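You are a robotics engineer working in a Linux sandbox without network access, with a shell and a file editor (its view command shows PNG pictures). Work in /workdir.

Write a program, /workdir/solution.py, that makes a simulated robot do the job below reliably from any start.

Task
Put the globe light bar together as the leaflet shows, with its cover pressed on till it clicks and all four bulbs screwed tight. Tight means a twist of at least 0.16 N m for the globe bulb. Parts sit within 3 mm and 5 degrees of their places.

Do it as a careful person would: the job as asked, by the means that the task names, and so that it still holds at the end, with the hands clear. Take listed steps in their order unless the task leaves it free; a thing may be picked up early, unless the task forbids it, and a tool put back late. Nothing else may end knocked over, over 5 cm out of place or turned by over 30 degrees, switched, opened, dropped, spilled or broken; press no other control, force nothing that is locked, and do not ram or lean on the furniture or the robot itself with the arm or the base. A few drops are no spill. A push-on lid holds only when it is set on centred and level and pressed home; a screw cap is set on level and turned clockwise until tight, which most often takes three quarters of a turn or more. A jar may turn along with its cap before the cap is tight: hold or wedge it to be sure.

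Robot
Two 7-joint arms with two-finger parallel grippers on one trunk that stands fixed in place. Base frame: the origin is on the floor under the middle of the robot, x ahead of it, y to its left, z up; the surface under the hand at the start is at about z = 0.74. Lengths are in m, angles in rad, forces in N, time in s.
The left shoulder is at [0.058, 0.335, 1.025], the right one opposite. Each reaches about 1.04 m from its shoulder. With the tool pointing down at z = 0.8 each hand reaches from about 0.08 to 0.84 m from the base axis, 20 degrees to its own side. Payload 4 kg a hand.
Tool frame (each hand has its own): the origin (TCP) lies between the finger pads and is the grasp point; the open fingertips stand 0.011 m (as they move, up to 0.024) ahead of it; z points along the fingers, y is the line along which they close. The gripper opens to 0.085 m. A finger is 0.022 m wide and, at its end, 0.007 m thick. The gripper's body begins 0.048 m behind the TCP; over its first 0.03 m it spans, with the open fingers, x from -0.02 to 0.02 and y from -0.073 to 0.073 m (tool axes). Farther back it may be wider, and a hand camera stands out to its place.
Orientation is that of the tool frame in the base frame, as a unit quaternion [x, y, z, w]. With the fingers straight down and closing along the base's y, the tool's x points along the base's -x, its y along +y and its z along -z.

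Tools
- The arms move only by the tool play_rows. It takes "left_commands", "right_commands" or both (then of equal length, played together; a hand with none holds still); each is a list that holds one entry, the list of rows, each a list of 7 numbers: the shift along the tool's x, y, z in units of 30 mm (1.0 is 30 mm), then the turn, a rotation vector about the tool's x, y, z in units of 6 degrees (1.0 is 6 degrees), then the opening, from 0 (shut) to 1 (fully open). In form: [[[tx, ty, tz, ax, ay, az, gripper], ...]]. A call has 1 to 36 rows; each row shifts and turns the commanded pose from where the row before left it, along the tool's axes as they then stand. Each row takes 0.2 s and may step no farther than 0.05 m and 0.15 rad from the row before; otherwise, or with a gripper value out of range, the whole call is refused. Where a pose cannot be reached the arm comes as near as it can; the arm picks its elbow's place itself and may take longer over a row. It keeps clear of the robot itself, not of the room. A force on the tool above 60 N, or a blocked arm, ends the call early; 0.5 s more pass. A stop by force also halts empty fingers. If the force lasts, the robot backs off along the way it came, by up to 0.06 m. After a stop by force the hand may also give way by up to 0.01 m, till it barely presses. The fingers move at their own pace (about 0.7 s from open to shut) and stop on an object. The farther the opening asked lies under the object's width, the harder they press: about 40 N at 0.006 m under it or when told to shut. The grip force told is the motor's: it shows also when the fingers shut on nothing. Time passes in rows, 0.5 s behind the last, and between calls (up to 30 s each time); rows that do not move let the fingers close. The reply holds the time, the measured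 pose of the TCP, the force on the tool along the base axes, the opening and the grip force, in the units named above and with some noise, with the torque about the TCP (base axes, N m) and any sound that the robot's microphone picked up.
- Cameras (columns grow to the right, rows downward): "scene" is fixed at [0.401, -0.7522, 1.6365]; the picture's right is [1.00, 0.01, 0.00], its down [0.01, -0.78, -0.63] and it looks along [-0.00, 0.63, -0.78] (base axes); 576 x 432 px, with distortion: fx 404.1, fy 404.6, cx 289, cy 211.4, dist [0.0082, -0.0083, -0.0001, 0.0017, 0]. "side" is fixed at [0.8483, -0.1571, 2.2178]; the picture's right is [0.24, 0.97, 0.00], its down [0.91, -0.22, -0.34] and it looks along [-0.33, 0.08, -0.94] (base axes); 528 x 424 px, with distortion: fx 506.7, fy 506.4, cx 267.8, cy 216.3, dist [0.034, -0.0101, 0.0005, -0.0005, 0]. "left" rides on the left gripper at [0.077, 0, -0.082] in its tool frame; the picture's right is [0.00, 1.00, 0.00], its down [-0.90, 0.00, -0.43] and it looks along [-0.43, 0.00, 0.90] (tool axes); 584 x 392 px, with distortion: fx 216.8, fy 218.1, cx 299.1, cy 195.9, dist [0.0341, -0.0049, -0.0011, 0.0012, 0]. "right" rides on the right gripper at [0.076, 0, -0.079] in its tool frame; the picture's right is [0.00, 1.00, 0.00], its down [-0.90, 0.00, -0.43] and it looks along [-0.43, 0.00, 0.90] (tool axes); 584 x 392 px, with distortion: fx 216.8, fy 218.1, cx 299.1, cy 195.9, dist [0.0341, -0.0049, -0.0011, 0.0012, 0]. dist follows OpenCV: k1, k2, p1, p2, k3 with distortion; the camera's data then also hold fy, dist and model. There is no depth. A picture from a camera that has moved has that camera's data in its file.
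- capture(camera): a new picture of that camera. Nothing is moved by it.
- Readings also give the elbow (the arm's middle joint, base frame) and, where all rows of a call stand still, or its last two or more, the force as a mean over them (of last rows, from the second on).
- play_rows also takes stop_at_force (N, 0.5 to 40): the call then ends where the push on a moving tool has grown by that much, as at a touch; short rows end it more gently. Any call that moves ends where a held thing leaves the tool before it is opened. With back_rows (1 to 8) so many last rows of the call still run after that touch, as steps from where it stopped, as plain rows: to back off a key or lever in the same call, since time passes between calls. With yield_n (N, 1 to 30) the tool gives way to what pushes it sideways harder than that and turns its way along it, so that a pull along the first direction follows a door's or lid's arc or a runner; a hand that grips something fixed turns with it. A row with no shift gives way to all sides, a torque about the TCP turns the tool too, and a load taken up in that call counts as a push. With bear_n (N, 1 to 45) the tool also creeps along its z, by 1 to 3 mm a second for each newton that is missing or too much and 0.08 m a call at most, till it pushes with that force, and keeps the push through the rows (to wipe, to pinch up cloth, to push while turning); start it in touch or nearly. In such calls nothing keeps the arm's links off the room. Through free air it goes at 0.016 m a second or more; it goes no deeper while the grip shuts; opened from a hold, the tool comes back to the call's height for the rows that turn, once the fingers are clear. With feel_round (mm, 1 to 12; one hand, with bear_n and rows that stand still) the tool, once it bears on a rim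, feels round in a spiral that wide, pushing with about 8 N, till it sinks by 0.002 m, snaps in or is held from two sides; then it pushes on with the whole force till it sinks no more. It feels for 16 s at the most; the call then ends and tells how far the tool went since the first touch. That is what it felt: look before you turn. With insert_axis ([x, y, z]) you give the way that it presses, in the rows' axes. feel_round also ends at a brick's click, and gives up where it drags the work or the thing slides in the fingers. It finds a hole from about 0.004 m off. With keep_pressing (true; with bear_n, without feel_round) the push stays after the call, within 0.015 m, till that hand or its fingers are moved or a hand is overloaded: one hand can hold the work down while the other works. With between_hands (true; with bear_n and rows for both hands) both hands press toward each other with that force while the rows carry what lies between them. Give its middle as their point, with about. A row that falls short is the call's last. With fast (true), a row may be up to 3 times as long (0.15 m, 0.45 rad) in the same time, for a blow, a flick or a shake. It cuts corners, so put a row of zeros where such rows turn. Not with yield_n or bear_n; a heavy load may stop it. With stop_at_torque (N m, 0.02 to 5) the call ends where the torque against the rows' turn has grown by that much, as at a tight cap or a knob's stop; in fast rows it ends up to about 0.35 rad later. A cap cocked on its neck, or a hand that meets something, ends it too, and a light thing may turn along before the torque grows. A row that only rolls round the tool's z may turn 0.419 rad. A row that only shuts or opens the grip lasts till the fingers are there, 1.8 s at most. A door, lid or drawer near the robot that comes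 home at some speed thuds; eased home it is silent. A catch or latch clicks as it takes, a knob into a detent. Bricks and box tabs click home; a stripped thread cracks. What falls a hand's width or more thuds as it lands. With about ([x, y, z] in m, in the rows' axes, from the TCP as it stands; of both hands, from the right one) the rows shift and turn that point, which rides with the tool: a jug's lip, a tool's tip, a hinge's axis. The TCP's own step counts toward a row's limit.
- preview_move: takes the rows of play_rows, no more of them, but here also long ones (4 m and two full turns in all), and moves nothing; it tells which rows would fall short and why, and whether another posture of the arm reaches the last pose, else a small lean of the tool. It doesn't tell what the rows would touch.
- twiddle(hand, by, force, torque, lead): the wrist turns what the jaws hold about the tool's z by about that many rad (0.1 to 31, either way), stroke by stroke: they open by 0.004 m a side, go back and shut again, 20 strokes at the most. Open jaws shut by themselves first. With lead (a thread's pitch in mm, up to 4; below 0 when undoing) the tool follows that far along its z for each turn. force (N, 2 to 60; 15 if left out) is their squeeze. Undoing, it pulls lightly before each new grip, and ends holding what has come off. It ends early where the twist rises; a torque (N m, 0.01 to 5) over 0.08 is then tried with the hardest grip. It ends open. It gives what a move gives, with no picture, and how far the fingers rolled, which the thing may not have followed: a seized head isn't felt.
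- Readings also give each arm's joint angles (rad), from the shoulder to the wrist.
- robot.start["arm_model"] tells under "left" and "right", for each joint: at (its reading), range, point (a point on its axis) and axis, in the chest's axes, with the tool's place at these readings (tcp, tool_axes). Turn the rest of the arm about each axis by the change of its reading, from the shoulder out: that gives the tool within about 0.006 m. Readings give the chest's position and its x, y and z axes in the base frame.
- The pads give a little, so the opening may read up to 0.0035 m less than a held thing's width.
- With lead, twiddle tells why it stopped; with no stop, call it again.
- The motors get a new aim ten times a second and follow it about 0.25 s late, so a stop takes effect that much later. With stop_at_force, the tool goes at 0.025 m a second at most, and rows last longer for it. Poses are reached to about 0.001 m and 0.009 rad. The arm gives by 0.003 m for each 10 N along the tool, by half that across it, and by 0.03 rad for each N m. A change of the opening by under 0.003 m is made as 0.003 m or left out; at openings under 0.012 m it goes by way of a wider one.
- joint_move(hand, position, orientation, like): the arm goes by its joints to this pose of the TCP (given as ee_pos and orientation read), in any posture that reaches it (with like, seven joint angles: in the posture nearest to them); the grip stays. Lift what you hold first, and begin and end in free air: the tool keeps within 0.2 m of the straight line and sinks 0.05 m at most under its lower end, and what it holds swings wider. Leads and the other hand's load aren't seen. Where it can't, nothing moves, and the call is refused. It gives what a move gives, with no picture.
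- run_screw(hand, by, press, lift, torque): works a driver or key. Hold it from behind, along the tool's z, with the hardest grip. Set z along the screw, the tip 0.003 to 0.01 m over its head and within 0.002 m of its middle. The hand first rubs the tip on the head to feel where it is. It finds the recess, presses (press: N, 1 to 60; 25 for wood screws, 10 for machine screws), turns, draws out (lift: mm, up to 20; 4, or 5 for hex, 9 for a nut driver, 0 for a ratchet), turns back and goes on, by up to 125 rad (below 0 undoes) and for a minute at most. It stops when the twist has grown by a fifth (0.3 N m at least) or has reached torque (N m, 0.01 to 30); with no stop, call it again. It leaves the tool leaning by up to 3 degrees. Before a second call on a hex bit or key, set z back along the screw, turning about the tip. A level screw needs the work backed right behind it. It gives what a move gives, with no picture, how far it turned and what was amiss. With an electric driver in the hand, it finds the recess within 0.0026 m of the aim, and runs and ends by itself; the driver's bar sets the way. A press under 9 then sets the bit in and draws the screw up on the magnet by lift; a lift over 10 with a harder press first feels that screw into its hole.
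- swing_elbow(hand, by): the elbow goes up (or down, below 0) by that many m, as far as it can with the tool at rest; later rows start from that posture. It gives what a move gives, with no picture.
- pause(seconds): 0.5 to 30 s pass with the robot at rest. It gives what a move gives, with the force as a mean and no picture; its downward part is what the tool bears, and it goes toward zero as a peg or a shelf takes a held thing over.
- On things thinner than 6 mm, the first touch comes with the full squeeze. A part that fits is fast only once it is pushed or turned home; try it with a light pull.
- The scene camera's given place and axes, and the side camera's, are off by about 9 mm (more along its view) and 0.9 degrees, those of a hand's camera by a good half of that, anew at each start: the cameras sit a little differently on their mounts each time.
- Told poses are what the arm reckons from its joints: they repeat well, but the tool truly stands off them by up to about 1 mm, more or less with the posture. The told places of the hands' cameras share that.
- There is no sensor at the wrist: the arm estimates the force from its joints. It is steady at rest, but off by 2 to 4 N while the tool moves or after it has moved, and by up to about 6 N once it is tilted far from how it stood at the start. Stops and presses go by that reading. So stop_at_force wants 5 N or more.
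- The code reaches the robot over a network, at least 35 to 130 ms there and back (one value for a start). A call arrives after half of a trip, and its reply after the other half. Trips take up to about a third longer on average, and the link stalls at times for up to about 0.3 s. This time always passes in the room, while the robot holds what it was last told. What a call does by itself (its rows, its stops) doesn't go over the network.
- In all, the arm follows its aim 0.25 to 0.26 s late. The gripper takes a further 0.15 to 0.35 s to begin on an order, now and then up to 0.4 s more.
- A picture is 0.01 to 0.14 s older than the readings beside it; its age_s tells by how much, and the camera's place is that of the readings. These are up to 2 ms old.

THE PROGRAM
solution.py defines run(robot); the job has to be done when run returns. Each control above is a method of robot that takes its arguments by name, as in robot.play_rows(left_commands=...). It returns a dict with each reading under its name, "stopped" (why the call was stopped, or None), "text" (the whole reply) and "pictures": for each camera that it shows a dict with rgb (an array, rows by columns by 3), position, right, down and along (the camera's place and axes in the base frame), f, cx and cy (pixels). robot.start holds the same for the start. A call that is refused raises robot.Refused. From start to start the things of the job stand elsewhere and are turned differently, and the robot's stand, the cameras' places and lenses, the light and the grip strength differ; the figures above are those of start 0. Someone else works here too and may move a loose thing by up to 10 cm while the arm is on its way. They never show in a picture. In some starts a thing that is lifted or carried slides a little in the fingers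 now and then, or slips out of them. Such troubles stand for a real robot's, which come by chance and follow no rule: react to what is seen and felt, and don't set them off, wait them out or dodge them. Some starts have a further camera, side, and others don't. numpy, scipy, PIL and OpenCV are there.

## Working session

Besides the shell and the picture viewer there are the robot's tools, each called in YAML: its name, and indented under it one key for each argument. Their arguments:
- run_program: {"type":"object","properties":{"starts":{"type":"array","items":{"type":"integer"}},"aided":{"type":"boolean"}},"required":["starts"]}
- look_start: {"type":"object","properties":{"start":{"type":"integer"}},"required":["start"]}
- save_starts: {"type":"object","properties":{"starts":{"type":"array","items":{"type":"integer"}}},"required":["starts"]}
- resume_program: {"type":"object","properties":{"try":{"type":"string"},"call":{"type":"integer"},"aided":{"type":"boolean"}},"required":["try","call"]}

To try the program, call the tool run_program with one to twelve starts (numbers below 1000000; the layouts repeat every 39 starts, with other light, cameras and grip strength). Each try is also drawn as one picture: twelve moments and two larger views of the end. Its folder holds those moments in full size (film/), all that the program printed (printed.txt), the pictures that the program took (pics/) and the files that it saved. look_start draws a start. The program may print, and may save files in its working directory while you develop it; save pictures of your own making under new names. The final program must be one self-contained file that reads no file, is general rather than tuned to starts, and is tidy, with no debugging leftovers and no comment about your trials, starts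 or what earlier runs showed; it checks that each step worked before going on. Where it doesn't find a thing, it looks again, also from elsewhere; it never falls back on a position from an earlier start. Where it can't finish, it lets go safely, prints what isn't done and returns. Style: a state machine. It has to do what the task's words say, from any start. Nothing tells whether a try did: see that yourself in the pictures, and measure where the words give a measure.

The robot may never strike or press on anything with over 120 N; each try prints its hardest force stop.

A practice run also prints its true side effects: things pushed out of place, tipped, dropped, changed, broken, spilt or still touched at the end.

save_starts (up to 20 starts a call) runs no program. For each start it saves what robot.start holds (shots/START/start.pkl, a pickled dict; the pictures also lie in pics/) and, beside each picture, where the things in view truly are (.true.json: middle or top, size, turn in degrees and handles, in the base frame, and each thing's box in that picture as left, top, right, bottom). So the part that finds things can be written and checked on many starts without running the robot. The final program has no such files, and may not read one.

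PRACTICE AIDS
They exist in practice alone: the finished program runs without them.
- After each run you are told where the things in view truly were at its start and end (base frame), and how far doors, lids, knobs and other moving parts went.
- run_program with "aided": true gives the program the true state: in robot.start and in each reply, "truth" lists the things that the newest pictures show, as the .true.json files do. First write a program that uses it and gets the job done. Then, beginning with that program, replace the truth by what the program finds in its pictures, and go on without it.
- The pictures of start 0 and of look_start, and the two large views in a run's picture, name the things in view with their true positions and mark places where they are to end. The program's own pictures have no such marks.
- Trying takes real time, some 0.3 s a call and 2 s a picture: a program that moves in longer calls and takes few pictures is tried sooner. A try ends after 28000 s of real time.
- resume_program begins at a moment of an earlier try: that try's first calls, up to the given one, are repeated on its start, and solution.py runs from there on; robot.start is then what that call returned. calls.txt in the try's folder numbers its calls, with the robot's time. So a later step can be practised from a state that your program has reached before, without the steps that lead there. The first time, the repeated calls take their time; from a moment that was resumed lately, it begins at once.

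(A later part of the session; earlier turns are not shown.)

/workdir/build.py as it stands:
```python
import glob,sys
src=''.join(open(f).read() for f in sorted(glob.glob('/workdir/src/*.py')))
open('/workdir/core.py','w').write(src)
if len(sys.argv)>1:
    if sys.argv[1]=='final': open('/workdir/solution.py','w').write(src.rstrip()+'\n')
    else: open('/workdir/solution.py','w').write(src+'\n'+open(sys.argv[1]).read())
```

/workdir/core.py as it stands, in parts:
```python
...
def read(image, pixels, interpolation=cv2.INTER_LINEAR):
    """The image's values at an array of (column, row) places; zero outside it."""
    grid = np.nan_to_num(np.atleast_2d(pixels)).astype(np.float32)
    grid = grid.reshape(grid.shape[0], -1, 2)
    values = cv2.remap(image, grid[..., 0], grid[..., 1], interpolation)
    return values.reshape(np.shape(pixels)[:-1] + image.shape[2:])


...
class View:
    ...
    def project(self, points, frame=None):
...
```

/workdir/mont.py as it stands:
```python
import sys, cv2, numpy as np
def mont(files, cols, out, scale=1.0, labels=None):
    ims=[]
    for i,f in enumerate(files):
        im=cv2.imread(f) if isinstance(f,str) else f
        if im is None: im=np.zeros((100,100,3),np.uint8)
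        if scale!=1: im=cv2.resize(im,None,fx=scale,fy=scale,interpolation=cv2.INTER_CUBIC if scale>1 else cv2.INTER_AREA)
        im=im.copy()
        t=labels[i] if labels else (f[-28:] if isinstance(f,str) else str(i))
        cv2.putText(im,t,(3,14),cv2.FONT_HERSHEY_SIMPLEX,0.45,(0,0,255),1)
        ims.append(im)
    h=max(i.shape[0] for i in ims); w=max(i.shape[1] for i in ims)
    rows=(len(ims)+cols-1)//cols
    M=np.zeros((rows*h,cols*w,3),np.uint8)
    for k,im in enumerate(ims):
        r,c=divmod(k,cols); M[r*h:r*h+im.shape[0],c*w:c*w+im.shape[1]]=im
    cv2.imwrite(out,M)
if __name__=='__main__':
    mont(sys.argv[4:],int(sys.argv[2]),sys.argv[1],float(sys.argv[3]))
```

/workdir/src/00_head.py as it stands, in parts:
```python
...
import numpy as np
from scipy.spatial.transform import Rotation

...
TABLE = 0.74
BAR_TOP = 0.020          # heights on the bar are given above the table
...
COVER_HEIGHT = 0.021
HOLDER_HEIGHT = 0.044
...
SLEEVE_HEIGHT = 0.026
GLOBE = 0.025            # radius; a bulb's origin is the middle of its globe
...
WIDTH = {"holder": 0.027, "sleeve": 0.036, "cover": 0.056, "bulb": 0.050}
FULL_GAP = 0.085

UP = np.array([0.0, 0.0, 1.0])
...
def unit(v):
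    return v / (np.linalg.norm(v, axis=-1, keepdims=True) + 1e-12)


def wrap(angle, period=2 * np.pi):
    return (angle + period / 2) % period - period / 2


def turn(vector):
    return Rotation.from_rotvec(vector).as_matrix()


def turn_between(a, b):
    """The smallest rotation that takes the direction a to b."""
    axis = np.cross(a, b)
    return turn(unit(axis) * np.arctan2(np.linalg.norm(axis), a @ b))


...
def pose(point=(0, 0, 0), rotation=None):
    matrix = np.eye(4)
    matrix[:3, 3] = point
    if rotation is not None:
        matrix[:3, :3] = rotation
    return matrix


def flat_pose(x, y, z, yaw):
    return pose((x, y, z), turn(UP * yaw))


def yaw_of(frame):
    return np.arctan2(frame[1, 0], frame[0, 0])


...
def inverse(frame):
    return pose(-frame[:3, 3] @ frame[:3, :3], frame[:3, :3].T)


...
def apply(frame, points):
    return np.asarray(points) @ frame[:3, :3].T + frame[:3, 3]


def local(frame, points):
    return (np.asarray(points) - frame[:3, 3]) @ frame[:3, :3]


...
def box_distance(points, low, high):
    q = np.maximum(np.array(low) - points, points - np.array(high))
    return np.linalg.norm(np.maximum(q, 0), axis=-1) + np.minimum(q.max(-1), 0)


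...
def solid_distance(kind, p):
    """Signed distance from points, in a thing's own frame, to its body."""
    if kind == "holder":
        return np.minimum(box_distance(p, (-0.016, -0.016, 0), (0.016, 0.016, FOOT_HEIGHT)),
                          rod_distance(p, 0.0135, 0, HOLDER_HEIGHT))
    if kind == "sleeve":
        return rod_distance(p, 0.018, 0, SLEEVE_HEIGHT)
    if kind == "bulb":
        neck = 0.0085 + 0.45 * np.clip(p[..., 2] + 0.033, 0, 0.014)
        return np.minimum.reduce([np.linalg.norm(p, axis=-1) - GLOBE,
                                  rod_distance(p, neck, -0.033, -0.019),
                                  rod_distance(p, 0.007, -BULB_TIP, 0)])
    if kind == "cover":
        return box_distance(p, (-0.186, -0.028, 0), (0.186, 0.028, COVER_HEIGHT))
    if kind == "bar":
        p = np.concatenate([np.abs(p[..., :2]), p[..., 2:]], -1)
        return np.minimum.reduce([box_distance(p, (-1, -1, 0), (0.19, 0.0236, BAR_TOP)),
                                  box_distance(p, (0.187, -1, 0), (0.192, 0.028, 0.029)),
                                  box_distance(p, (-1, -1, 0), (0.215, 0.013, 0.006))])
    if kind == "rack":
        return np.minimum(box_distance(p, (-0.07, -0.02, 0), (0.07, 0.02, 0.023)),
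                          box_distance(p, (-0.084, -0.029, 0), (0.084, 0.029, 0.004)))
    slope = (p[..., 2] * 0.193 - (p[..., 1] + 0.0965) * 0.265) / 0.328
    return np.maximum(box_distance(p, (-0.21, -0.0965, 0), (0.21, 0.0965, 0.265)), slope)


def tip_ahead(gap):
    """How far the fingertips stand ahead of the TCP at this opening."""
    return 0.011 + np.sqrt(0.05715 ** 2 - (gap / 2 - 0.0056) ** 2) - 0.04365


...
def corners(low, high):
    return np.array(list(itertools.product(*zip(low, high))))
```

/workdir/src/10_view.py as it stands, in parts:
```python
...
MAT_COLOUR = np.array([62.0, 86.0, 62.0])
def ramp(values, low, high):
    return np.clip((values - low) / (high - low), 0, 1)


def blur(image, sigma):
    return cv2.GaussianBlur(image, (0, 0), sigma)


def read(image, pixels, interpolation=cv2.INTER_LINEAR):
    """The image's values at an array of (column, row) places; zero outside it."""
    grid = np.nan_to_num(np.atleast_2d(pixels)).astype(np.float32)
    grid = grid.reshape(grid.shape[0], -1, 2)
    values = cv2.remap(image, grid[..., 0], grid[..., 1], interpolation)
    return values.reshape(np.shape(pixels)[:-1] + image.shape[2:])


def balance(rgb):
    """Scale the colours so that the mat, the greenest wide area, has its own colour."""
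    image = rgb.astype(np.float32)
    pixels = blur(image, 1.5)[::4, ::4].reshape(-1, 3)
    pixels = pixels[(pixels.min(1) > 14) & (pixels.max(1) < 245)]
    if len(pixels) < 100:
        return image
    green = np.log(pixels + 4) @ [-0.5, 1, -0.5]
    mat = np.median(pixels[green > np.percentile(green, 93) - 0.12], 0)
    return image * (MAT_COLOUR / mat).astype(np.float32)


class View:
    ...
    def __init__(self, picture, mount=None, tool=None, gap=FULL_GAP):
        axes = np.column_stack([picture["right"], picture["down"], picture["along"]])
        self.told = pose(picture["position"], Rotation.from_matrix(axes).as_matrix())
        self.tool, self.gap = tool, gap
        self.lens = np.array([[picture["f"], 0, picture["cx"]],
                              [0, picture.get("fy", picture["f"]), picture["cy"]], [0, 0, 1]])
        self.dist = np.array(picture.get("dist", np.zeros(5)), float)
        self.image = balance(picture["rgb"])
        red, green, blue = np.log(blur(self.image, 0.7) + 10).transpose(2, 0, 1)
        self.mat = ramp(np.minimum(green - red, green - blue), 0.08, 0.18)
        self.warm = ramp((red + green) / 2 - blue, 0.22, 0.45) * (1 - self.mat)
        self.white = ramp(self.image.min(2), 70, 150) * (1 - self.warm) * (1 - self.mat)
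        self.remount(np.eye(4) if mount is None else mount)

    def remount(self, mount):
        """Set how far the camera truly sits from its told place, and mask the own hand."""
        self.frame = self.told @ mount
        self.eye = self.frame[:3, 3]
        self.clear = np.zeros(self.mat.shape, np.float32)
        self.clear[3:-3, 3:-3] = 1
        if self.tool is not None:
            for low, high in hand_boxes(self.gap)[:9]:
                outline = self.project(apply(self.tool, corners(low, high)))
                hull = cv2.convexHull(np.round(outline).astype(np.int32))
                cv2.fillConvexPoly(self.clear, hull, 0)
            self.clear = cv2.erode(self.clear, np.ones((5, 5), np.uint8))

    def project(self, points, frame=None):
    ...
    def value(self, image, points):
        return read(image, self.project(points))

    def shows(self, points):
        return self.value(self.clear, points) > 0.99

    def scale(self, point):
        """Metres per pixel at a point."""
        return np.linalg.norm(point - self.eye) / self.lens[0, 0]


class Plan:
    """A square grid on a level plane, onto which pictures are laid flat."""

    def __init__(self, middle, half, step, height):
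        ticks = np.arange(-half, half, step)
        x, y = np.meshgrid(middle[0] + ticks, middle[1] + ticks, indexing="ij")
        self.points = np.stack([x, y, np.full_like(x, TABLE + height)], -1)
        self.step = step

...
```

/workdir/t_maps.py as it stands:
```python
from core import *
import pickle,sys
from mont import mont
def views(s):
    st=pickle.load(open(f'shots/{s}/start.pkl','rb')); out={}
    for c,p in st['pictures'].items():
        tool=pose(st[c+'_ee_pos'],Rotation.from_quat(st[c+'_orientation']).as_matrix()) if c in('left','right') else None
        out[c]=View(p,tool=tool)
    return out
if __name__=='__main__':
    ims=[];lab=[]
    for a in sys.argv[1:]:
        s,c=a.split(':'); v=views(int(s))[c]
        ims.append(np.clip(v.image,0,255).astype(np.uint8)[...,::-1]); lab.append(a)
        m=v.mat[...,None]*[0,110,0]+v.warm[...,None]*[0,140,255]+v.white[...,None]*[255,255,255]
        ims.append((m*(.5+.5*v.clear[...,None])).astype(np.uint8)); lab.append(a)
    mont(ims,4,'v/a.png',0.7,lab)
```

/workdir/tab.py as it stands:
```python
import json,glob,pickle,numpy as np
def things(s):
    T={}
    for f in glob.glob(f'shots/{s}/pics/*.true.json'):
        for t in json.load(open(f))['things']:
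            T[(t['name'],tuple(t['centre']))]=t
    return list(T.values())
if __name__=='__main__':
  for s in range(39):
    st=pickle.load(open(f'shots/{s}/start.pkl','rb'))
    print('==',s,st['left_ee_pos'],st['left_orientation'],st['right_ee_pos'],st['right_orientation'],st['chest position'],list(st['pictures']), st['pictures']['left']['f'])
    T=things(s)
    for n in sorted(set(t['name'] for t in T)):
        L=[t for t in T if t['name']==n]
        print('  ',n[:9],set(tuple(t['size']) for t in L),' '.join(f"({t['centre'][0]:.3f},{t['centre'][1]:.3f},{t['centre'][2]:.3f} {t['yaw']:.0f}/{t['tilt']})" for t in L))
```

View /workdir/v/a.png

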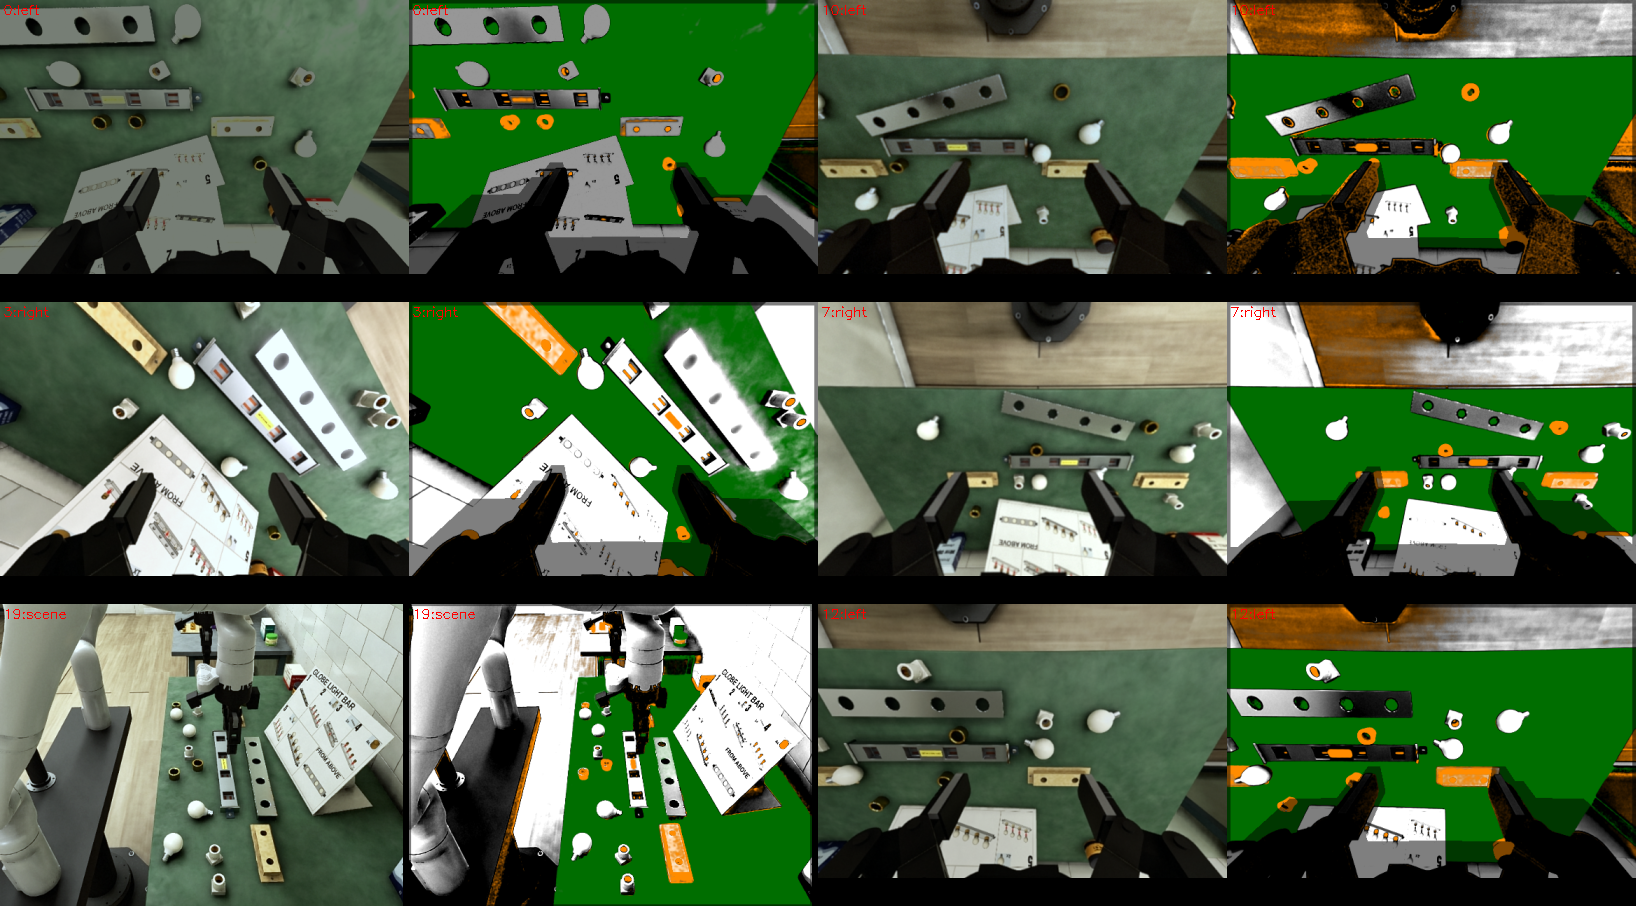

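```bash
cd /workdir && python3 - <<'E'
s=open('src/00_head.py').read()
old=s[s.index('    if kind == "bar":'):s.index('    if kind == "rack":')]
new='''    if kind == "bar":
        p = np.concatenate([np.abs(p[..., :2]), p[..., 2:]], -1)
        pockets = box_distance(np.abs(p - (0.095, 0, 0)), (0.0308, -1, 0.004), (0.0642, 0.0167, 1))
        return np.minimum.reduce([
            np.maximum(box_distance(p, (-1, -1, 0), (0.19, 0.0236, BAR_TOP)), -pockets),
            box_distance(p, (0.187, -1, 0), (0.192, 0.028, 0.029)),
            box_distance(p, (-1, -1, 0), (0.215, 0.013, 0.006))])
'''
s=s.replace(old,new)
s=s.replace('''def yaw_of(frame):''','''def twist(values):
    """The pose for a shift and a rotation vector, given as six numbers."""
    return pose(values[:3], turn(values[3:6]))


def yaw_of(frame):''')
open('src/00_head.py','w').write(s)
E
cat > t_leaf.py <<'E'
from t_maps import *
from tab import things
ims=[]
for s,c in((0,'scene'),(19,'scene')):
    v=views(s)[c]; t=[t for t in things(s) if 'leaflet' in t['name']][0]; print(t)
    F=flat_pose(*t['centre'][:2],TABLE,np.radians(t['yaw']))
    im=np.clip(v.image,0,255).astype(np.uint8)[...,::-1].copy(); im=cv2.resize(im,None,fx=2,fy=2)
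    h=np.array(t['size'])/2; C=corners((-h[0],-h[1],0),(h[0],h[1],2*h[2])); q=(v.project(apply(F,C))*2+.5).round().astype(int)
    for i in range(8):
        for b in(1,2,4):
            if not i&b: cv2.line(im,tuple(q[i]),tuple(q[i|b]),(0,0,255),1)
    ims.append(im[60:620,620:1152])
mont(ims,2,'v/a.png')
E
python3 build.py; python3 t_leaf.py
```

```text
{'name': 'light bar leaflet', 'centre': [0.747, 0.055, 0.873], 'size': [0.42, 0.193, 0.265], 'yaw': -73.0, 'tilt': 0, 'foot_top_z': [0.74, 1.005], 'box': [89, 193, 326, 398]}
{'name': 'light bar leaflet', 'centre': [0.84, 0.059, 0.873], 'size': [0.42, 0.193, 0.265], 'yaw': -81.0, 'tilt': 0, 'foot_top_z': [0.74, 1.005], 'box': [89, 245, 308, 398]}
```

View /workdir/v/a.png

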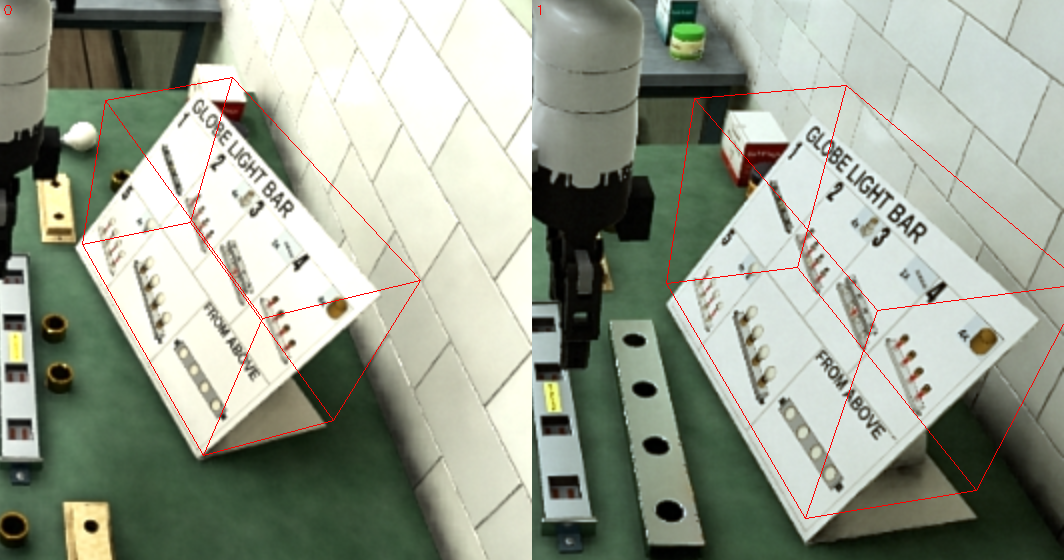

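```bash
cd /workdir && python3 - <<'E'
s=open('src/00_head.py').read()
old=s[s.index('    slope = (p[..., 2]'):s.index('def tip_ahead')]
new='''    before_sheet = p[..., 2] * 0.47 - p[..., 1] * 0.883
    return np.maximum(box_distance(p, (-0.21, 0, 0), (0.21, 0.193, 0.265)), before_sheet)


'''
s=s.replace(old,new)
s=s.replace('''def tip_ahead(gap):''','''@dataclass(eq=False)
class Thing:
    """Something on the table. Its origin is under its middle, for the leaflet at its front."""
    kind: str
    frame: np.ndarray
    seen_from: float = np.inf      # distance of the best look at it
    mounted: bool = False
    tries: int = 0

    @property
    def point(self):
        return self.frame[:3, 3]

    @property
    def middle(self):
        return apply(self.frame, UP * MIDDLE.get(self.kind, 0.01))

    def distance(self, points):
        return solid_distance(self.kind, local(self.frame, points))


def clearance(points, things):
    """For each point, the distance to the nearest of the things."""
    nearest = np.full(np.shape(points)[:-1], 1.0)
    for thing in things:
        near = np.linalg.norm(points - thing.point, axis=-1) < EXTENT[thing.kind] + 0.04
        nearest[near] = np.minimum(nearest[near], thing.distance(points[near]))
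    return nearest


def tip_ahead(gap):''')
s=s.replace('''FULL_GAP = 0.085
''','''MIDDLE = {"holder": 0.022, "sleeve": 0.013, "bulb": 0.0}
EXTENT = {"holder": 0.05, "sleeve": 0.035, "bulb": 0.055, "cover": 0.19,
          "bar": 0.22, "rack": 0.09, "leaflet": 0.39}
RACKS = ((-0.325, 0.080), (0.325, 0.080))    # in the bar's frame, whose y points to the back
BULB_DROOP = 0.366       # a lying bulb's base points down by this angle
FULL_GAP = 0.085
''')
open('src/00_head.py','w').write(s)

s=open('src/10_view.py').read()
s=s[:s.index('class Plan:')]
s=s.replace('''def balance(rgb):
    """Scale the colours so that the mat, the greenest wide area, has its own colour."""
    image = rgb.astype(np.float32)
    pixels = blur(image, 1.5)[::4, ::4].reshape(-1, 3)
    pixels = pixels[(pixels.min(1) > 14) & (pixels.max(1) < 245)]
    if len(pixels) < 100:
        return image
    green = np.log(pixels + 4) @ [-0.5, 1, -0.5]
    mat = np.median(pixels[green > np.percentile(green, 93) - 0.12], 0)
    return image * (MAT_COLOUR / mat).astype(np.float32)
''','''def colour_gains(image):
    """The factors that give the mat, the greenest wide area, its own colour."""
    pixels = blur(image, 1.5)[::4, ::4].reshape(-1, 3)
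    pixels = pixels[(pixels.min(1) > 14) & (pixels.max(1) < 245)]
    if len(pixels) < 100:
        return np.ones(3, np.float32)
    green = np.log(pixels + 4) @ [-0.5, 1, -0.5]
    mat = np.median(pixels[green > np.percentile(green, 93) - 0.12], 0)
    return (MAT_COLOUR / mat).astype(np.float32)
''')
s=s.replace('''        self.image = balance(picture["rgb"])
''','''        raw = picture["rgb"].astype(np.float32)
        gains = colour_gains(raw)
        self.image = raw * gains
''')
s=s.replace('''        self.white = ramp(self.image.min(2), 70, 150) * (1 - self.warm) * (1 - self.mat)
''','''        self.pale = self.image.min(2) / min(170, 245 * gains.min())
        self.white = ramp(self.pale, 0.4, 0.8) * (1 - self.warm) * (1 - self.mat)
''')
s=s.replace('''            self.clear = cv2.erode(self.clear, np.ones((5, 5), np.uint8))
''','''            self.clear = cv2.erode(self.clear, np.ones((3, 3), np.uint8))
''')
s=s.replace('''    def shows(self, points):
        return self.value(self.clear, points) > 0.99
''','''    def shows(self, points, things=()):
        """Which points are in the picture, and hidden neither by the hand nor by these things."""
        shown = self.value(self.clear, points) > 0.99
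        steps = 0.0015 * 1.45 ** np.arange(15)
        rays = points[shown][:, None] + steps[:, None] * unit(self.eye - points[shown])[:, None]
        rays[np.linalg.norm(self.eye - points[shown], axis=-1)[:, None] < steps] = self.eye
        shown[shown] = clearance(rays, things).min(-1, initial=1) > -0.0004
        return shown
''')
open('src/10_view.py','w').write(s)
E
cat > src/20_fit.py <<'E'
# --------------------------------------------------------------- edge models
# An edge sample is a row of point, tangent, outward direction and tone. The
# tone weighs the colours so that the inside reads higher; ANY takes either side.

ANY = (0.0, 0.0, 0.0)
PALE = (0.7, -0.4, 0.7)
BRASS = (0.9, 0.3, -0.6)
NOT_BLUE = (0.0, 0.0, -1.0)
YELLOW = (0.5, 0.5, -1.0)
COPPER = (1.0, -0.3, -0.7)
X_AXIS, Y_AXIS = np.eye(3)[:2]


def samples(points, tangent, outward, tone):
    return np.hstack([np.broadcast_to(part, points.shape)
                      for part in (points, tangent, outward, tone)])


def spokes(count, normal=UP):
    """Unit vectors all round a normal."""
    angles = (np.arange(count) + 0.5) * 2 * np.pi / count
    flat = np.column_stack([np.cos(angles), np.sin(angles), np.zeros(count)])
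    return flat @ turn_between(UP, normal + 1e-6).T


def circle(middle, radius, tone, count=32, normal=UP):
    out = spokes(count, normal)
    return samples(np.add(middle, radius * out), np.cross(normal, out), out, tone)


def line(start, end, outward, tone, count):
    start, end = np.array(start, float), np.array(end, float)
    shares = (np.arange(count)[:, None] + 0.9) / (count + 0.8)
    return samples(start + shares * (end - start), unit(end - start), outward, tone)


def oblong(middle, half_x, half_y, tone, count_x, count_y):
    x, y = X_AXIS * half_x, Y_AXIS * half_y
    return np.vstack([part for s in (-1, 1) for part in (
        line(middle + s * y - x, middle + s * y + x, s * Y_AXIS, tone, count_x),
        line(middle + s * x - y, middle + s * x + y, s * X_AXIS, tone, count_y))])


def flanks(eye, low, high, tone, count):
    """The two outline edges of a cone from (radius, z) low to (radius, z) high."""
    (r0, z0), (r1, z1) = low, high
    radius_at_eye = r0 + (r1 - r0) * (eye[2] - z0) / (z1 - z0)
    opening = radius_at_eye / np.hypot(eye[0], eye[1])
    if abs(opening) > 0.97:
        return np.zeros((0, 12))
    angles = np.arctan2(eye[1], eye[0]) + np.arccos(opening) * np.array([-1, 1])
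    outs = np.column_stack([np.cos(angles), np.sin(angles), np.zeros(2)])
    return np.vstack([line(out * r0 + UP * z0, out * r1 + UP * z1, out, tone, count)
                      for out in outs])


def box_outline(eye, middle, half, tone, count):
    """The edges of a box at which a seen face meets an unseen one."""
    edges = [np.zeros((0, 12))]
    for i, j, a, b in ((i, (i + 1) % 3, a, b) for i in range(3) for a in (-1, 1) for b in (-1, 1)):
        first, second, along = a * np.eye(3)[i], b * np.eye(3)[j], np.eye(3)[3 - i - j] * half
        point = middle + (first + second) * half
        if ((eye - point) @ first) * ((eye - point) @ second) < 0:
            edges.append(line(point - along, point + along, first + second, tone, count))
    return np.vstack(edges)


def outline(kind, eye):
    """The edges that a thing shows to an eye, all in the thing's own frame."""
    if kind in ("holder", "socket"):
        parts = [circle(UP * HOLDER_HEIGHT, 0.0088, NOT_BLUE),
                 circle(UP * HOLDER_HEIGHT, 0.0132, PALE)]
        if kind == "holder":
            parts += [flanks(eye, (0.0135, 0.02), (0.0135, 0.043), PALE, 5),
                      box_outline(eye, UP * 0.008, np.array([0.0157, 0.0157, 0.0077]), PALE, 8)]
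    elif kind == "sleeve":
        rim = circle(UP * SLEEVE_HEIGHT, 0.0141, np.negative(BRASS))
        foot = circle(UP * 0.0005, 0.0178, ANY)
        parts = [rim, circle(UP * SLEEVE_HEIGHT, 0.0178, BRASS), foot[foot[:, 6:9] @ eye > 0.02],
                 flanks(eye, (0.018, 0.001), (0.018, 0.024), ANY, 4)]
    elif kind == "bulb":
        share = GLOBE ** 2 / (eye @ eye)
        globe = circle(eye * share, GLOBE * np.sqrt(1 - share), PALE, 48, unit(eye))
        collar = circle(UP * -0.033, 0.0083, PALE, 20)
        collar[:, 6:9] = -UP
        parts = [globe[globe[:, 2] > -0.02], collar[collar[:, :2] @ unit(eye)[:2] > 0.002],
                 flanks(eye, (0.0085, -0.033), (0.0128, -0.023), PALE, 5),
                 flanks(eye, (0.0068, -0.047), (0.0068, -0.034), ANY, 7)]
    elif kind == "cover":
        parts = [circle((u, 0, COVER_HEIGHT), 0.01455, ANY) for u in SLOTS]
        parts.append(oblong(UP * COVER_HEIGHT, 0.186, 0.0278, ANY, 50, 8))
    elif kind == "bar":
        parts = [oblong(np.array([u, 0, BAR_TOP]), 0.01675, 0.01675, ANY, 6, 6) for u in SLOTS]
        parts += [oblong(np.array([u, v, 0.005]), 0.012, 0.00285, COPPER, 4, 1)
                  for u in SLOTS for v in (-0.008, 0.008)]
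        parts += [oblong(UP * BAR_TOP, 0.026, 0.008, YELLOW, 8, 4),
                  oblong(UP * BAR_TOP, 0.185, 0.0236, ANY, 36, 0)]
    elif kind == "rack":
        parts = [circle((u, 0, 0.0226), 0.0089, np.negative(BRASS)) for u in (-0.042, 0.042)]
    else:
        left, right, rise = X_AXIS * -0.21, X_AXIS * 0.21, np.array([0, 0.14, 0.262])
        parts = [line(left, right, -rise, PALE, 40), line(left, left + rise, -X_AXIS, PALE, 20),
                 line(right, right + rise, X_AXIS, PALE, 20)]
    return np.vstack(parts)


class Trace:
    """A thing's edges in one view, with how strong an edge the picture has across each."""
    STEP = 0.25

    def __init__(self, kind, frame, view, others, reach):
        edges = outline(kind, local(frame, view.eye))
        solids = [Thing("holder" if kind == "socket" else kind, frame), *others]
        edges = edges[view.shows(apply(frame, edges[:, :3]), solids)]
        self.view, self.points, tone = view, edges[:, :3], edges[:, 9:]
        self.pixels, ahead, out = (
            view.project(apply(frame, self.points + 1e-4 * way))
            for way in (0, edges[:, 3:6], edges[:, 6:9]))
        tangent = unit(ahead - self.pixels)
        self.normals = tangent[:, ::-1] * [1, -1]
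        self.normals *= np.sign(np.sum(self.normals * (out - self.pixels), 1))[:, None]
        ticks = np.arange(-reach - 0.75, reach + 0.76, self.STEP)
        across = self.pixels[:, None] + ticks[:, None] * self.normals[:, None]
        colours = sum(read(view.image, across + k * tangent[:, None], cv2.INTER_CUBIC)
                      for k in (-1, 0, 1)) / 3
        fall = colours[:, :-6] - colours[:, 6:]
        strength = np.where(tone.any(1)[:, None], np.sum(fall * tone[:, None], 2),
                            np.linalg.norm(fall, axis=2) / 1.7)
        self.strength = np.maximum(strength, 0) * read(view.clear, across[:, 3:-3])
        self.ticks = ticks[3:-3]

    def offsets(self, frame, camera=None):
        """How far outward, in pixels, the edges lie if the thing has this frame instead."""
        pixels = self.view.project(apply(frame, self.points), camera)
        return np.sum((pixels - self.pixels) * self.normals, 1)

    def support(self, offsets):
        """The picture's support, from 0 to 1, for each edge at its offset."""
        index = np.round((offsets - self.ticks[0]) / self.STEP).astype(int)
        inside = (index >= 0) & (index < len(self.ticks))
        strength = self.strength[np.arange(len(self.points)), np.where(inside, index, 0)]
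        return inside * strength / (strength + 15)

    def nearest(self, offsets, width):
        """The offset of the edge that lies next to each, and a weight for it."""
        middle = self.strength[:, 1:-1]
        before, after = self.strength[:, :-2], self.strength[:, 2:]
        peak = (middle >= before) & (middle > after)
        places = self.ticks[1:-1] + self.STEP * peak * (before - after) / (
            2 * np.minimum(before + after - 2 * middle, -1e-6))
        weights = peak * middle ** 2 / (middle ** 2 + 12 ** 2) / (
            1 + ((places - offsets[:, None]) / width) ** 2) ** 2
        rows, best = np.arange(len(offsets)), (weights * np.sqrt(middle)).argmax(1)
        return places[rows, best], weights[rows, best]


def settle(traces, offsets_for, spread, values, widths):
    """Least squares on the nearest edges; spread says how far each value may be off."""
    free = np.flatnonzero(spread)
    for width in widths:
        offsets = offsets_for(values)
        slopes = np.column_stack([
            (np.concatenate(offsets_for(values + 1e-5 * np.eye(len(values))[k]))
             - np.concatenate(offsets)) / 1e-5 * spread[k] for k in free])
        found = [trace.nearest(offset, width) for trace, offset in zip(traces, offsets)]
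        wanted, weights = (np.concatenate(part) for part in zip(*found))
        weighed = slopes.T * weights / (0.8 + width) ** 2
        values = values.copy()
        values[free] += spread[free] * np.linalg.solve(
            weighed @ slopes + np.eye(len(free)),
            weighed @ (wanted - np.concatenate(offsets)) - values[free] / spread[free])
    return values


@dataclass
class Fit:
    frame: np.ndarray
    quality: float      # the share of its edges that the pictures confirm
    count: int          # how many edge samples were in sight


def fit(kind, frame, views, spread, others=(), pivot=None):
    """Move a thing's model onto the pictures' edges.

    The spread gives, for a shift and a turn in the pivot's axes, how far it may be off.
    """
    spread = np.array(spread, float)
    pivot = pose(frame[:3, 3]) if pivot is None else pivot
    held = inverse(pivot) @ frame

    def frame_for(values):
        return pivot @ twist(values) @ held

    def offsets_for(values):
        return [trace.offsets(frame_for(values)) for trace in traces]

    values, random = np.zeros(6), np.random.default_rng(0)
    far = 2.5 * (spread[:3].max() + spread[3:].max() * min(EXTENT.get(kind, 0.02), 0.2))
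    for search in (True, False):
        reaches = [np.clip(far / view.scale(frame[:3, 3]), 4, 40) if search else 4 for view in views]
        traces = [Trace(kind, frame_for(values), view, others, reach)
                  for view, reach in zip(views, reaches)]
        traces = [trace for trace in traces if len(trace.points)]
        count = sum(len(trace.points) for trace in traces)
        if count < 10:
            return Fit(frame, 0.0, count)
        if search:
            slopes = [np.array(s) / 1e-5 for s in zip(*map(offsets_for, 1e-5 * np.eye(6)))]
            best = np.zeros((1, 6))
            for size, number in ((1.2, 1500), (0.35, 600), (0.12, 400)):
                tried = np.vstack([best, np.resize(best, (number, 6))
                                   + random.normal(size=(number, 6)) * spread * size])
                score = sum(trace.support(tried @ slope).sum(1)
                            for trace, slope in zip(traces, slopes)) / count
                score -= 0.004 * np.sum((tried / (spread + 1e-9)) ** 2, 1)
                best = tried[np.argsort(-score)[:12]]
            values = best[0]
        values = settle(traces, offsets_for, spread, values, (1.5, 1.0, 0.7))
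    quality = sum(trace.nearest(offset, 1.5)[1].sum()
                  for trace, offset in zip(traces, offsets_for(values))) / count
    return Fit(frame_for(values), quality, count)


def calibrate(views, bar):
    """The camera's true mount and the bar's frame, from views of the bar from several sides."""
    traces = []
    for view in views:
        first = find_bar([view], bar[:3, 3], 0.04, yaw_of(bar) + np.arange(-0.06, 0.07, 0.02))[0]
        alone = fit("bar", first, [view], (0.002, 0.002, 0.005, 0.01, 0.01, 0.01))
        if alone.quality > 0.35 and alone.count > 100:
            trace = Trace("bar", alone.frame, view, (), 3)
            traces.append((trace, trace.nearest(np.zeros(len(trace.points)), 1.0)))
    if len(traces) < 3:
        return None

    def misses(values):
        return np.concatenate([
            np.sqrt(weights) * (trace.offsets(bar @ twist(values[:6]),
                                              trace.view.told @ twist(values[6:])) - wanted)
            for trace, (wanted, weights) in traces] + [3 * values / spread])

    spread = np.array([0.03, 0.03, 0.0004, 0.001, 0.001, 0.1] + [0.01] * 3 + [0.02] * 3)
    values = least_squares(misses, np.zeros(12), x_scale=spread, loss="soft_l1").x
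    return twist(values[6:]), bar @ twist(values[:6])


E
cat > src/30_find.py <<'E'
# ------------------------------------------------------------ finding things

def grid(middle, half, step, height):
    ticks = np.arange(-half, half + step / 2, step)
    x, y = np.meshgrid(middle[0] + ticks, middle[1] + ticks, indexing="ij")
    return np.stack([x, y, np.full_like(x, TABLE + height)], -1)


def match(views, template, reach, points, yaws):
    """The best frame and score for a flat template, given as (map, region, weight) terms."""
    step = points[1, 0, 0] - points[0, 0, 0]
    border = int(reach / step)
    wide = grid(points.mean((0, 1)), (len(points) // 2 + border) * step, step, points[0, 0, 2] - TABLE)
    pixels = [view.project(wide) for view in views]
    sights = [read(view.clear, where) for view, where in zip(views, pixels)]
    x, y = grid((0, 0), border * step, step, 0).transpose(2, 0, 1)[:2]
    layers = {name: sum((2 * read(getattr(view, name), where) - 1) * sight
                        for view, where, sight in zip(views, pixels, sights)) / (sum(sights) + 0.2)
              for name, _, _ in template(x, y)}
    best = (-np.inf, None)
    for yaw in yaws:
        kernels = {name: 0 for name in layers}
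        for name, region, weight in template(x * np.cos(yaw) + y * np.sin(yaw),
                                             y * np.cos(yaw) - x * np.sin(yaw)):
            kernels[name] = kernels[name] + region * weight / region.sum()
        score = sum(cv2.matchTemplate(layers[name], kernel.astype(np.float32), cv2.TM_CCORR)
                    for name, kernel in kernels.items())
        i, j = np.unravel_index(score.argmax(), score.shape)
        if score[i, j] > best[0]:
            best = (score[i, j], flat_pose(*wide[i + border, j + border, :2], TABLE, yaw))
    return best[1], best[0]


def within(values, middle, half):
    return np.abs(np.abs(values) - middle) < half


def bar_template(u, v):
    racks = within(u, RACKS[1][0], 0.065) & within(v - RACKS[1][1], 0, 0.017)
    label = within(u, 0, 0.024) & within(v, 0, 0.008)
    return (("mat", within(u, 0, 0.185) & within(v, 0, 0.021), -0.25),
            ("mat", within(u, 0, 0.185) & within(v, 0.036, 0.009), 0.2),
            ("mat", racks, -0.15), ("warm", racks, 0.1), ("warm", label, 0.15),
            ("warm", within(np.abs(u) - 0.095, 0.0475, 0.012) & within(v, 0, 0.011), 0.1),
            ("warm", within(u, 0.095, 0.025) & within(v, 0, 0.02), -0.15))


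def cover_template(u, v):
    from_hole = np.hypot(np.abs(np.abs(u) - 0.095) - 0.0475, v)
    plate = within(u, 0, 0.184) & within(v, 0, 0.026) & (from_hole > 0.016)
    round_it = within(u, 0, 0.202) & within(v, 0, 0.044)
    return (("mat", plate, -0.35), ("pale", plate & (from_hole < 0.025), 0.25),
            ("pale", from_hole < 0.012, -0.25), ("warm", plate, -0.1),
            ("mat", round_it & (np.abs(v) > 0.032), 0.25),
            ("mat", round_it & (np.abs(u) > 0.19), 0.1))


def leaflet_template(u, v):
    return (("white", within(u, 0, 0.2) & within(v - 0.05, 0, 0.042), 0.4),
            ("mat", within(u, 0, 0.2) & within(v - 0.015, 0, 0.012), -0.15),
            ("mat", within(u, 0, 0.2) & within(v + 0.015, 0, 0.012), 0.25),
            ("mat", within(u, 0.24, 0.02) & within(v - 0.01, 0, 0.02), 0.2))


def find_bar(views, middle, half, yaws):
    step = 0.002 if half < 0.1 else 0.005
    return match(views, bar_template, 0.41, grid(middle, half, step, BAR_TOP), yaws)


def find_cover(views, middle, half):
    points = grid(middle, half, 0.003, COVER_HEIGHT)
    return match(views, cover_template, 0.21, points, np.arange(0, np.pi, 0.03))


def find_leaflet(views, bar):
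    points = grid(apply(bar, (0, 0.17, 0)), 0.3, 0.006, 0)
    return match(views, leaflet_template, 0.27, points, yaw_of(bar) + np.arange(-0.7, 0.71, 0.04))


def part_scores(kind, view, points):
    """How much the picture looks like an upright part with its top, or its globe, at each point."""
    def around(image, radius, drop=0.0, count=12):
        return view.value(image, points[:, None] + radius * spokes(count) - UP * drop)

    def low(values, share):
        return np.sort(values, 1)[:, :max(1, int(share * values.shape[1]))].mean(1)

    if kind == "holder":
        ring, mouth = low(around(view.pale, 0.0112), 0.6), around(view.pale, 0.0035, count=6).mean(1)
        body = 1 - around(view.mat, 0.011, 0.032, 8).mean(1)
        apart_from_others = 1 - low(around(view.white, 0.031, 0.03), 0.6)
        porcelain = 1 - low(around(view.warm, 0.012, 0.02), 0.5)
        return ramp((ring - mouth) / (ring + 0.3), 0, 0.5) * body * apart_from_others * porcelain
    if kind == "sleeve":
        gold = np.maximum(view.image[..., 0] - view.image[..., 2], 0) / 40
        ring, hole = low(around(gold, 0.016, count=16), 0.7), around(gold, 0.009).mean(1)
        outside = low(around(gold, 0.026), 0.6)
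        dark = 1 - around(view.white, 0.008).mean(1)
        return (ring - 0.6 * hole - outside) / (ring + 0.4) * dark * 1.5
    toward = unit(view.eye - points)
    side = unit(np.cross(toward, (0.01, 1, 0)))
    flat = spokes(16)
    disc = flat[:, :1] * side[:, None] + flat[:, 1:2] * np.cross(toward, side)[:, None]
    core, inner, outer = (view.value(image, points[:, None] + radius * disc) for image, radius in (
        (view.white, 0.009), (view.pale, 0.021), (view.pale, 0.029)))
    rim = np.clip((inner - outer) / (inner + 0.2) * 2, 0, 1)
    return low(core, 0.3) * np.sqrt(rim.mean(1) * np.minimum(low(inner, 0.25) * 2, 1))


def spot_parts(kind, view, middle, half):
    """Likely places of upright parts of a kind, best first, as (score, origin)."""
    height = {"holder": HOLDER_HEIGHT, "sleeve": SLEEVE_HEIGHT, "bulb": GLOBE}[kind]
    points = grid(middle, half, 0.002, height).reshape(-1, 3)
    cue = view.warm if kind == "sleeve" else view.white
    ring = {"holder": 0.011, "sleeve": 0.016, "bulb": 0.015}[kind] * spokes(4)
    points = points[view.value(view.clear, points[:, None])[:, 0] > 0.99]
    points = points[view.value(cue, points[:, None] + ring).mean(1) > 0.3]
    scores, found = part_scores(kind, view, points), []
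    while len(found) < 8 and scores.max(initial=0) > 0.3:
        best = points[scores.argmax()]
        found.append((scores.max(), best if kind == "bulb" else best - UP * height))
        scores[np.linalg.norm(points - best, axis=1) < 0.025] = 0
    return found


def bulb_frame(middle, toward_base):
    return pose(middle, turn_between(UP, -toward_base + 1e-6))


def bulb_directions(view, middle):
    """Likely directions from a lying bulb's globe to its base, best first."""
    azimuths, droops = np.meshgrid(np.arange(0, 2 * np.pi, 0.06), (BULB_DROOP, 0.0, -0.3))
    ways = np.stack([np.cos(azimuths) * np.cos(droops), np.sin(azimuths) * np.cos(droops),
                     -np.sin(droops)], -1).reshape(-1, 3)
    side = unit(np.cross(ways, view.eye - middle))

    def at(image, along, across):
        offsets = np.array(across)[:, None] * side[:, None]
        return view.value(image, middle + along * ways[:, None] + offsets).mean(1)

    score = (at(view.pale, 0.029, (-0.006, 0, 0.006)) - at(view.pale, 0.029, (-0.016, 0.016))
             + sum(at(view.mat, along, (-0.012, 0.012)) - at(view.mat, along, (-0.003, 0.003))
                   for along in (0.035, 0.040, 0.045)) / 5)
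    score += 0.1 * (droops.ravel() == BULB_DROOP)
    found = []
    for _ in range(3):
        found.append(ways[score.argmax()])
        score[ways @ found[-1] > 0.96] = -9
    return found


E
sed -i 's/^from scipy.spatial.transform import Rotation/from scipy.optimize import least_squares\nfrom scipy.spatial.transform import Rotation/' src/00_head.py
python3 - <<'E'
s=open('/workdir/src/10_view.py').read()
s=s.replace('''    grid = grid.reshape(grid.shape[0], -1, 2)
    values = cv2.remap(image, grid[..., 0], grid[..., 1], interpolation)
    return values.reshape(np.shape(pixels)[:-1] + image.shape[2:])
''','''XX''')
a=s.index('    grid = np.nan_to_num'); b=s.index('XX')+2
s=s[:a]+'''    count = np.size(pixels) // 2
    places = np.zeros((count // 512 + 1, 512, 2), np.float32)
    places.reshape(-1, 2)[:count] = np.reshape(pixels, (-1, 2))
    values = cv2.remap(image, places, None, interpolation).reshape(-1, *image.shape[2:])
    return values[:count].reshape(np.shape(pixels)[:-1] + image.shape[2:])
'''+s[b:]
open('/workdir/src/10_view.py','w').write(s)
E
python3 build.py
cat > t_bar.py <<'E'
from t_maps import *
from tab import things
import time
B={}
for s in range(39):
    V=views(s); t0=time.time()
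    F,sc=find_bar(list(V.values()),(.5,0),.5,np.arange(0,2*np.pi,.04)); t1=time.time()
    hv=[V['left'],V['right']]
    K,ks=find_cover(hv,F[:3,3],.35); L,ls=find_leaflet(list(V.values()),F); t2=time.time()
    T=things(s); c=[t for t in T if 'cover' in t['name']][0]; l=[t for t in T if 'leaflet' in t['name']][0]
    lf=fit('leaflet',L,list(V.values()),(.015,.008,0,0,0,.03))
    Lt=flat_pose(*l['centre'][:2],TABLE,np.radians(l['yaw']))@pose((0,-.0965,0))
    print(s,'bar',F[:2,3].round(3),round(np.degrees(yaw_of(F))),'%.2f'%sc,'| cover',((K[:2,3]-c['centre'][:2])*1000).round(),round(wrap(np.degrees(yaw_of(K))-c['yaw'],180)),'%.2f'%ks,'| leaf',(local(Lt,lf.frame[:3,3])[:2]*1000).round(),round(wrap(np.degrees(yaw_of(lf.frame))-l['yaw'],360)),'%.2f %.2f'%(ls,lf.quality))
    B[s]=(F,K,lf.frame)
print(t1-t0,t2-t1)
pickle.dump(B,open('bars.pkl','wb'))
E
python3 t_bar.py
```

```text
0 bar [ 0.48 -0.01] -90 0.53 | cover [2. 1.] -1 0.99 | leaf [  5. -12.] 0 0.70 0.40
1 bar [0.54 0.  ] -90 0.62 | cover [ 3. -0.] 1 1.00 | leaf [-13.   8.] 1 0.73 0.42
2 bar [ 0.535 -0.1  ] -90 0.68 | cover [-7. -4.] -1 0.83 | leaf [-3. -8.] 1 0.81 0.48
3 bar [ 0.52 -0.46] -135 0.56 | cover [  19. -107.] 0 0.59 | leaf [15.  9.] 0 0.71 0.66
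4 bar [ 0.58  -0.105] -90 0.64 | cover [-8. -3.] 1 0.85 | leaf [-10.  -4.] -4 0.64 0.36Traceback (most recent call last):
  File "/workdir/t_bar.py", line 10, in <module>
    T=things(s); c=[t for t in T if 'cover' in t['name']][0]; l=[t for t in T if 'leaflet' in t['name']][0]
                                                                ~~~~~~~~~~~~~~~~~~~~~~~~~~~~~~~~~~~~~~~~^^^
IndexError: list index out of range
```

```bash
cd /workdir && cat > t_bar.py <<'E'
from t_maps import *
from tab import things
import time
B={}
for s in range(39):
    V=views(s); t0=time.time()
    F,sc=find_bar(list(V.values()),(.5,0),.5,np.arange(0,2*np.pi,.04)); t1=time.time()
    hv=[V['left'],V['right']]
    K,ks=find_cover(hv,F[:3,3],.35); L,ls=find_leaflet(list(V.values()),F); t2=time.time()
    T=things(s); c=[t for t in T if 'cover' in t['name']][0]; l=([t for t in T if 'leaflet' in t['name']]+[dict(centre=[0,0],yaw=0)])[0]
    lf=fit('leaflet',L,list(V.values()),(.015,.008,0,0,0,.03))
    Lt=flat_pose(*l['centre'][:2],TABLE,np.radians(l['yaw']))@pose((0,-.0965,0))
    f=lambda v:' '.join('%.0f'%(x*1000) for x in v)
    print(s,'bar',f(F[:2,3]),round(np.degrees(yaw_of(F))),'%.2f'%sc,'| cov',f(K[:2,3]-c['centre'][:2]),round(wrap(np.degrees(yaw_of(K))-c['yaw'],180)),'%.2f'%ks,'| leaf',f(local(Lt,lf.frame[:3,3])[:2]),round(wrap(np.degrees(yaw_of(lf.frame))-l['yaw'],360)),'%.2f %.2f'%(ls,lf.quality))
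    B[s]=(F,K,lf.frame)
print(t1-t0,t2-t1)
pickle.dump(B,open('bars.pkl','wb'))
E
python3 t_bar.py
```

```text
0 bar 480 -10 -90 0.53 | cov 2 1 -1 0.99 | leaf 5 -12 0 0.70 0.40
1 bar 540 0 -90 0.62 | cov 3 -0 1 1.00 | leaf -13 8 1 0.73 0.42
2 bar 535 -100 -90 0.68 | cov -7 -4 -1 0.83 | leaf -3 -8 1 0.81 0.48
3 bar 520 -460 -135 0.56 | cov 19 -107 0 0.59 | leaf 15 9 0 0.71 0.66
4 bar 580 -105 -90 0.64 | cov -8 -3 1 0.85 | leaf -10 -4 -4 0.64 0.36
5 bar 690 0 -90 0.64 | cov -4 6 -1 0.96 | leaf 904 32 -90 0.77 0.49
6 bar 485 55 -90 0.70 | cov 2 3 0 0.76 | leaf 4 0 0 0.74 0.43
7 bar 640 5 -90 0.59 | cov 3 -2 0 0.87 | leaf 859 71 -101 0.77 0.52
8 bar 640 60 -90 0.58 | cov -0 14 -1 0.94 | leaf 842 120 -93 0.75 0.44
9 bar 530 -5 -90 0.57 | cov -9 -0 1 0.98 | leaf 5 -6 1 0.74 0.44
10 bar 585 -105 -90 0.59 | cov -5 -3 -1 0.87 | leaf 792 -88 -76 0.75 0.53
11 bar 640 0 -90 0.72 | cov -1 -1 1 0.96 | leaf 832 109 -92 0.87 0.80
12 bar 640 100 -90 0.67 | cov -1 -3 -1 0.90 | leaf 841 260 -92 0.74 0.56
13 bar 485 0 -90 0.75 | cov -0 3 0 0.98 | leaf 0 -1 0 0.75 0.52
14 bar 585 -45 -90 0.65 | cov -6 3 2 0.96 | leaf 795 79 -96 0.82 0.54
15 bar 535 -45 -90 0.68 | cov 2 10 1 1.00 | leaf 2 0 -2 0.73 0.40
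16 bar 535 -50 -90 0.54 | cov -0 5 -1 0.99 | leaf -1 -4 0 0.69 0.60
17 bar 635 -5 -90 0.61 | cov 4 -5 0 0.86 | leaf 810 52 -81 0.78 0.44
18 bar 585 -100 -90 0.68 | cov -6 -3 0 0.91 | leaf -5 4 -1 0.80 0.65
19 bar 540 45 -90 0.60 | cov 3 3 0 0.68 | leaf -6 10 0 0.63 0.54
20 bar 685 45 -90 0.63 | cov -0 -3 -1 0.68 | leaf 898 141 -108 0.83 0.52
21 bar 585 -45 -92 0.51 | cov 0 7 1 0.86 | leaf 770 -53 -85 0.69 0.37
22 bar 535 -55 -90 0.67 | cov -4 -4 1 0.93 | leaf 4 5 1 0.76 0.59
23 bar 540 50 -90 0.63 | cov -5 1 0 1.01 | leaf 730 285 -107 0.75 0.41
24 bar 645 0 -92 0.53 | cov -0 1 -1 0.92 | leaf 851 137 -83 0.75 0.51
25 bar 590 0 -90 0.71 | cov 2 -2 1 0.95 | leaf 800 118 -85 0.89 0.55
26 bar 640 0 -90 0.50 | cov -1 2 1 0.88 | leaf 839 219 -92 0.70 0.53
27 bar 640 5 -90 0.60 | cov 2 -1 -1 0.89 | leaf 881 89 -76 0.76 0.40
28 bar 535 50 -90 0.61 | cov -1 -4 0 0.96 | leaf 767 157 -76 0.76 0.65
29 bar 590 -105 -90 0.60 | cov 4 -4 -2 0.83 | leaf -13 2 0 0.72 0.39
30 bar 590 -5 -90 0.51 | cov 2 -5 0 0.92 | leaf 795 136 -86 0.52 0.50
31 bar 480 50 -90 0.54 | cov -9 2 0 1.04 | leaf 6 -6 0 0.70 0.43
32 bar 635 -50 -90 0.49 | cov -2 -5 2 0.76 | leaf 855 94 -97 0.72 0.49
33 bar 585 -5 -92 0.62 | cov -4 1 -1 0.81 | leaf 7 -3 0 0.81 0.47
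34 bar 590 100 -90 0.59 | cov 2 6 0 0.87 | leaf 813 144 -78 0.76 0.56
35 bar 585 95 -90 0.67 | cov -7 -2 -1 0.91 | leaf 820 212 -85 0.78 0.51
36 bar 585 50 -90 0.63 | cov -1 2 0 0.85 | leaf 10 -3 -1 0.86 0.57
37 bar 540 -60 -90 0.63 | cov -2 -3 1 0.95 | leaf -7 15 0 0.78 0.45
38 bar 585 -5 -90 0.60 | cov 0 2 0 0.84 | leaf 782 128 -78 0.70 0.46
0.411024808883667 0.3805985450744629
```

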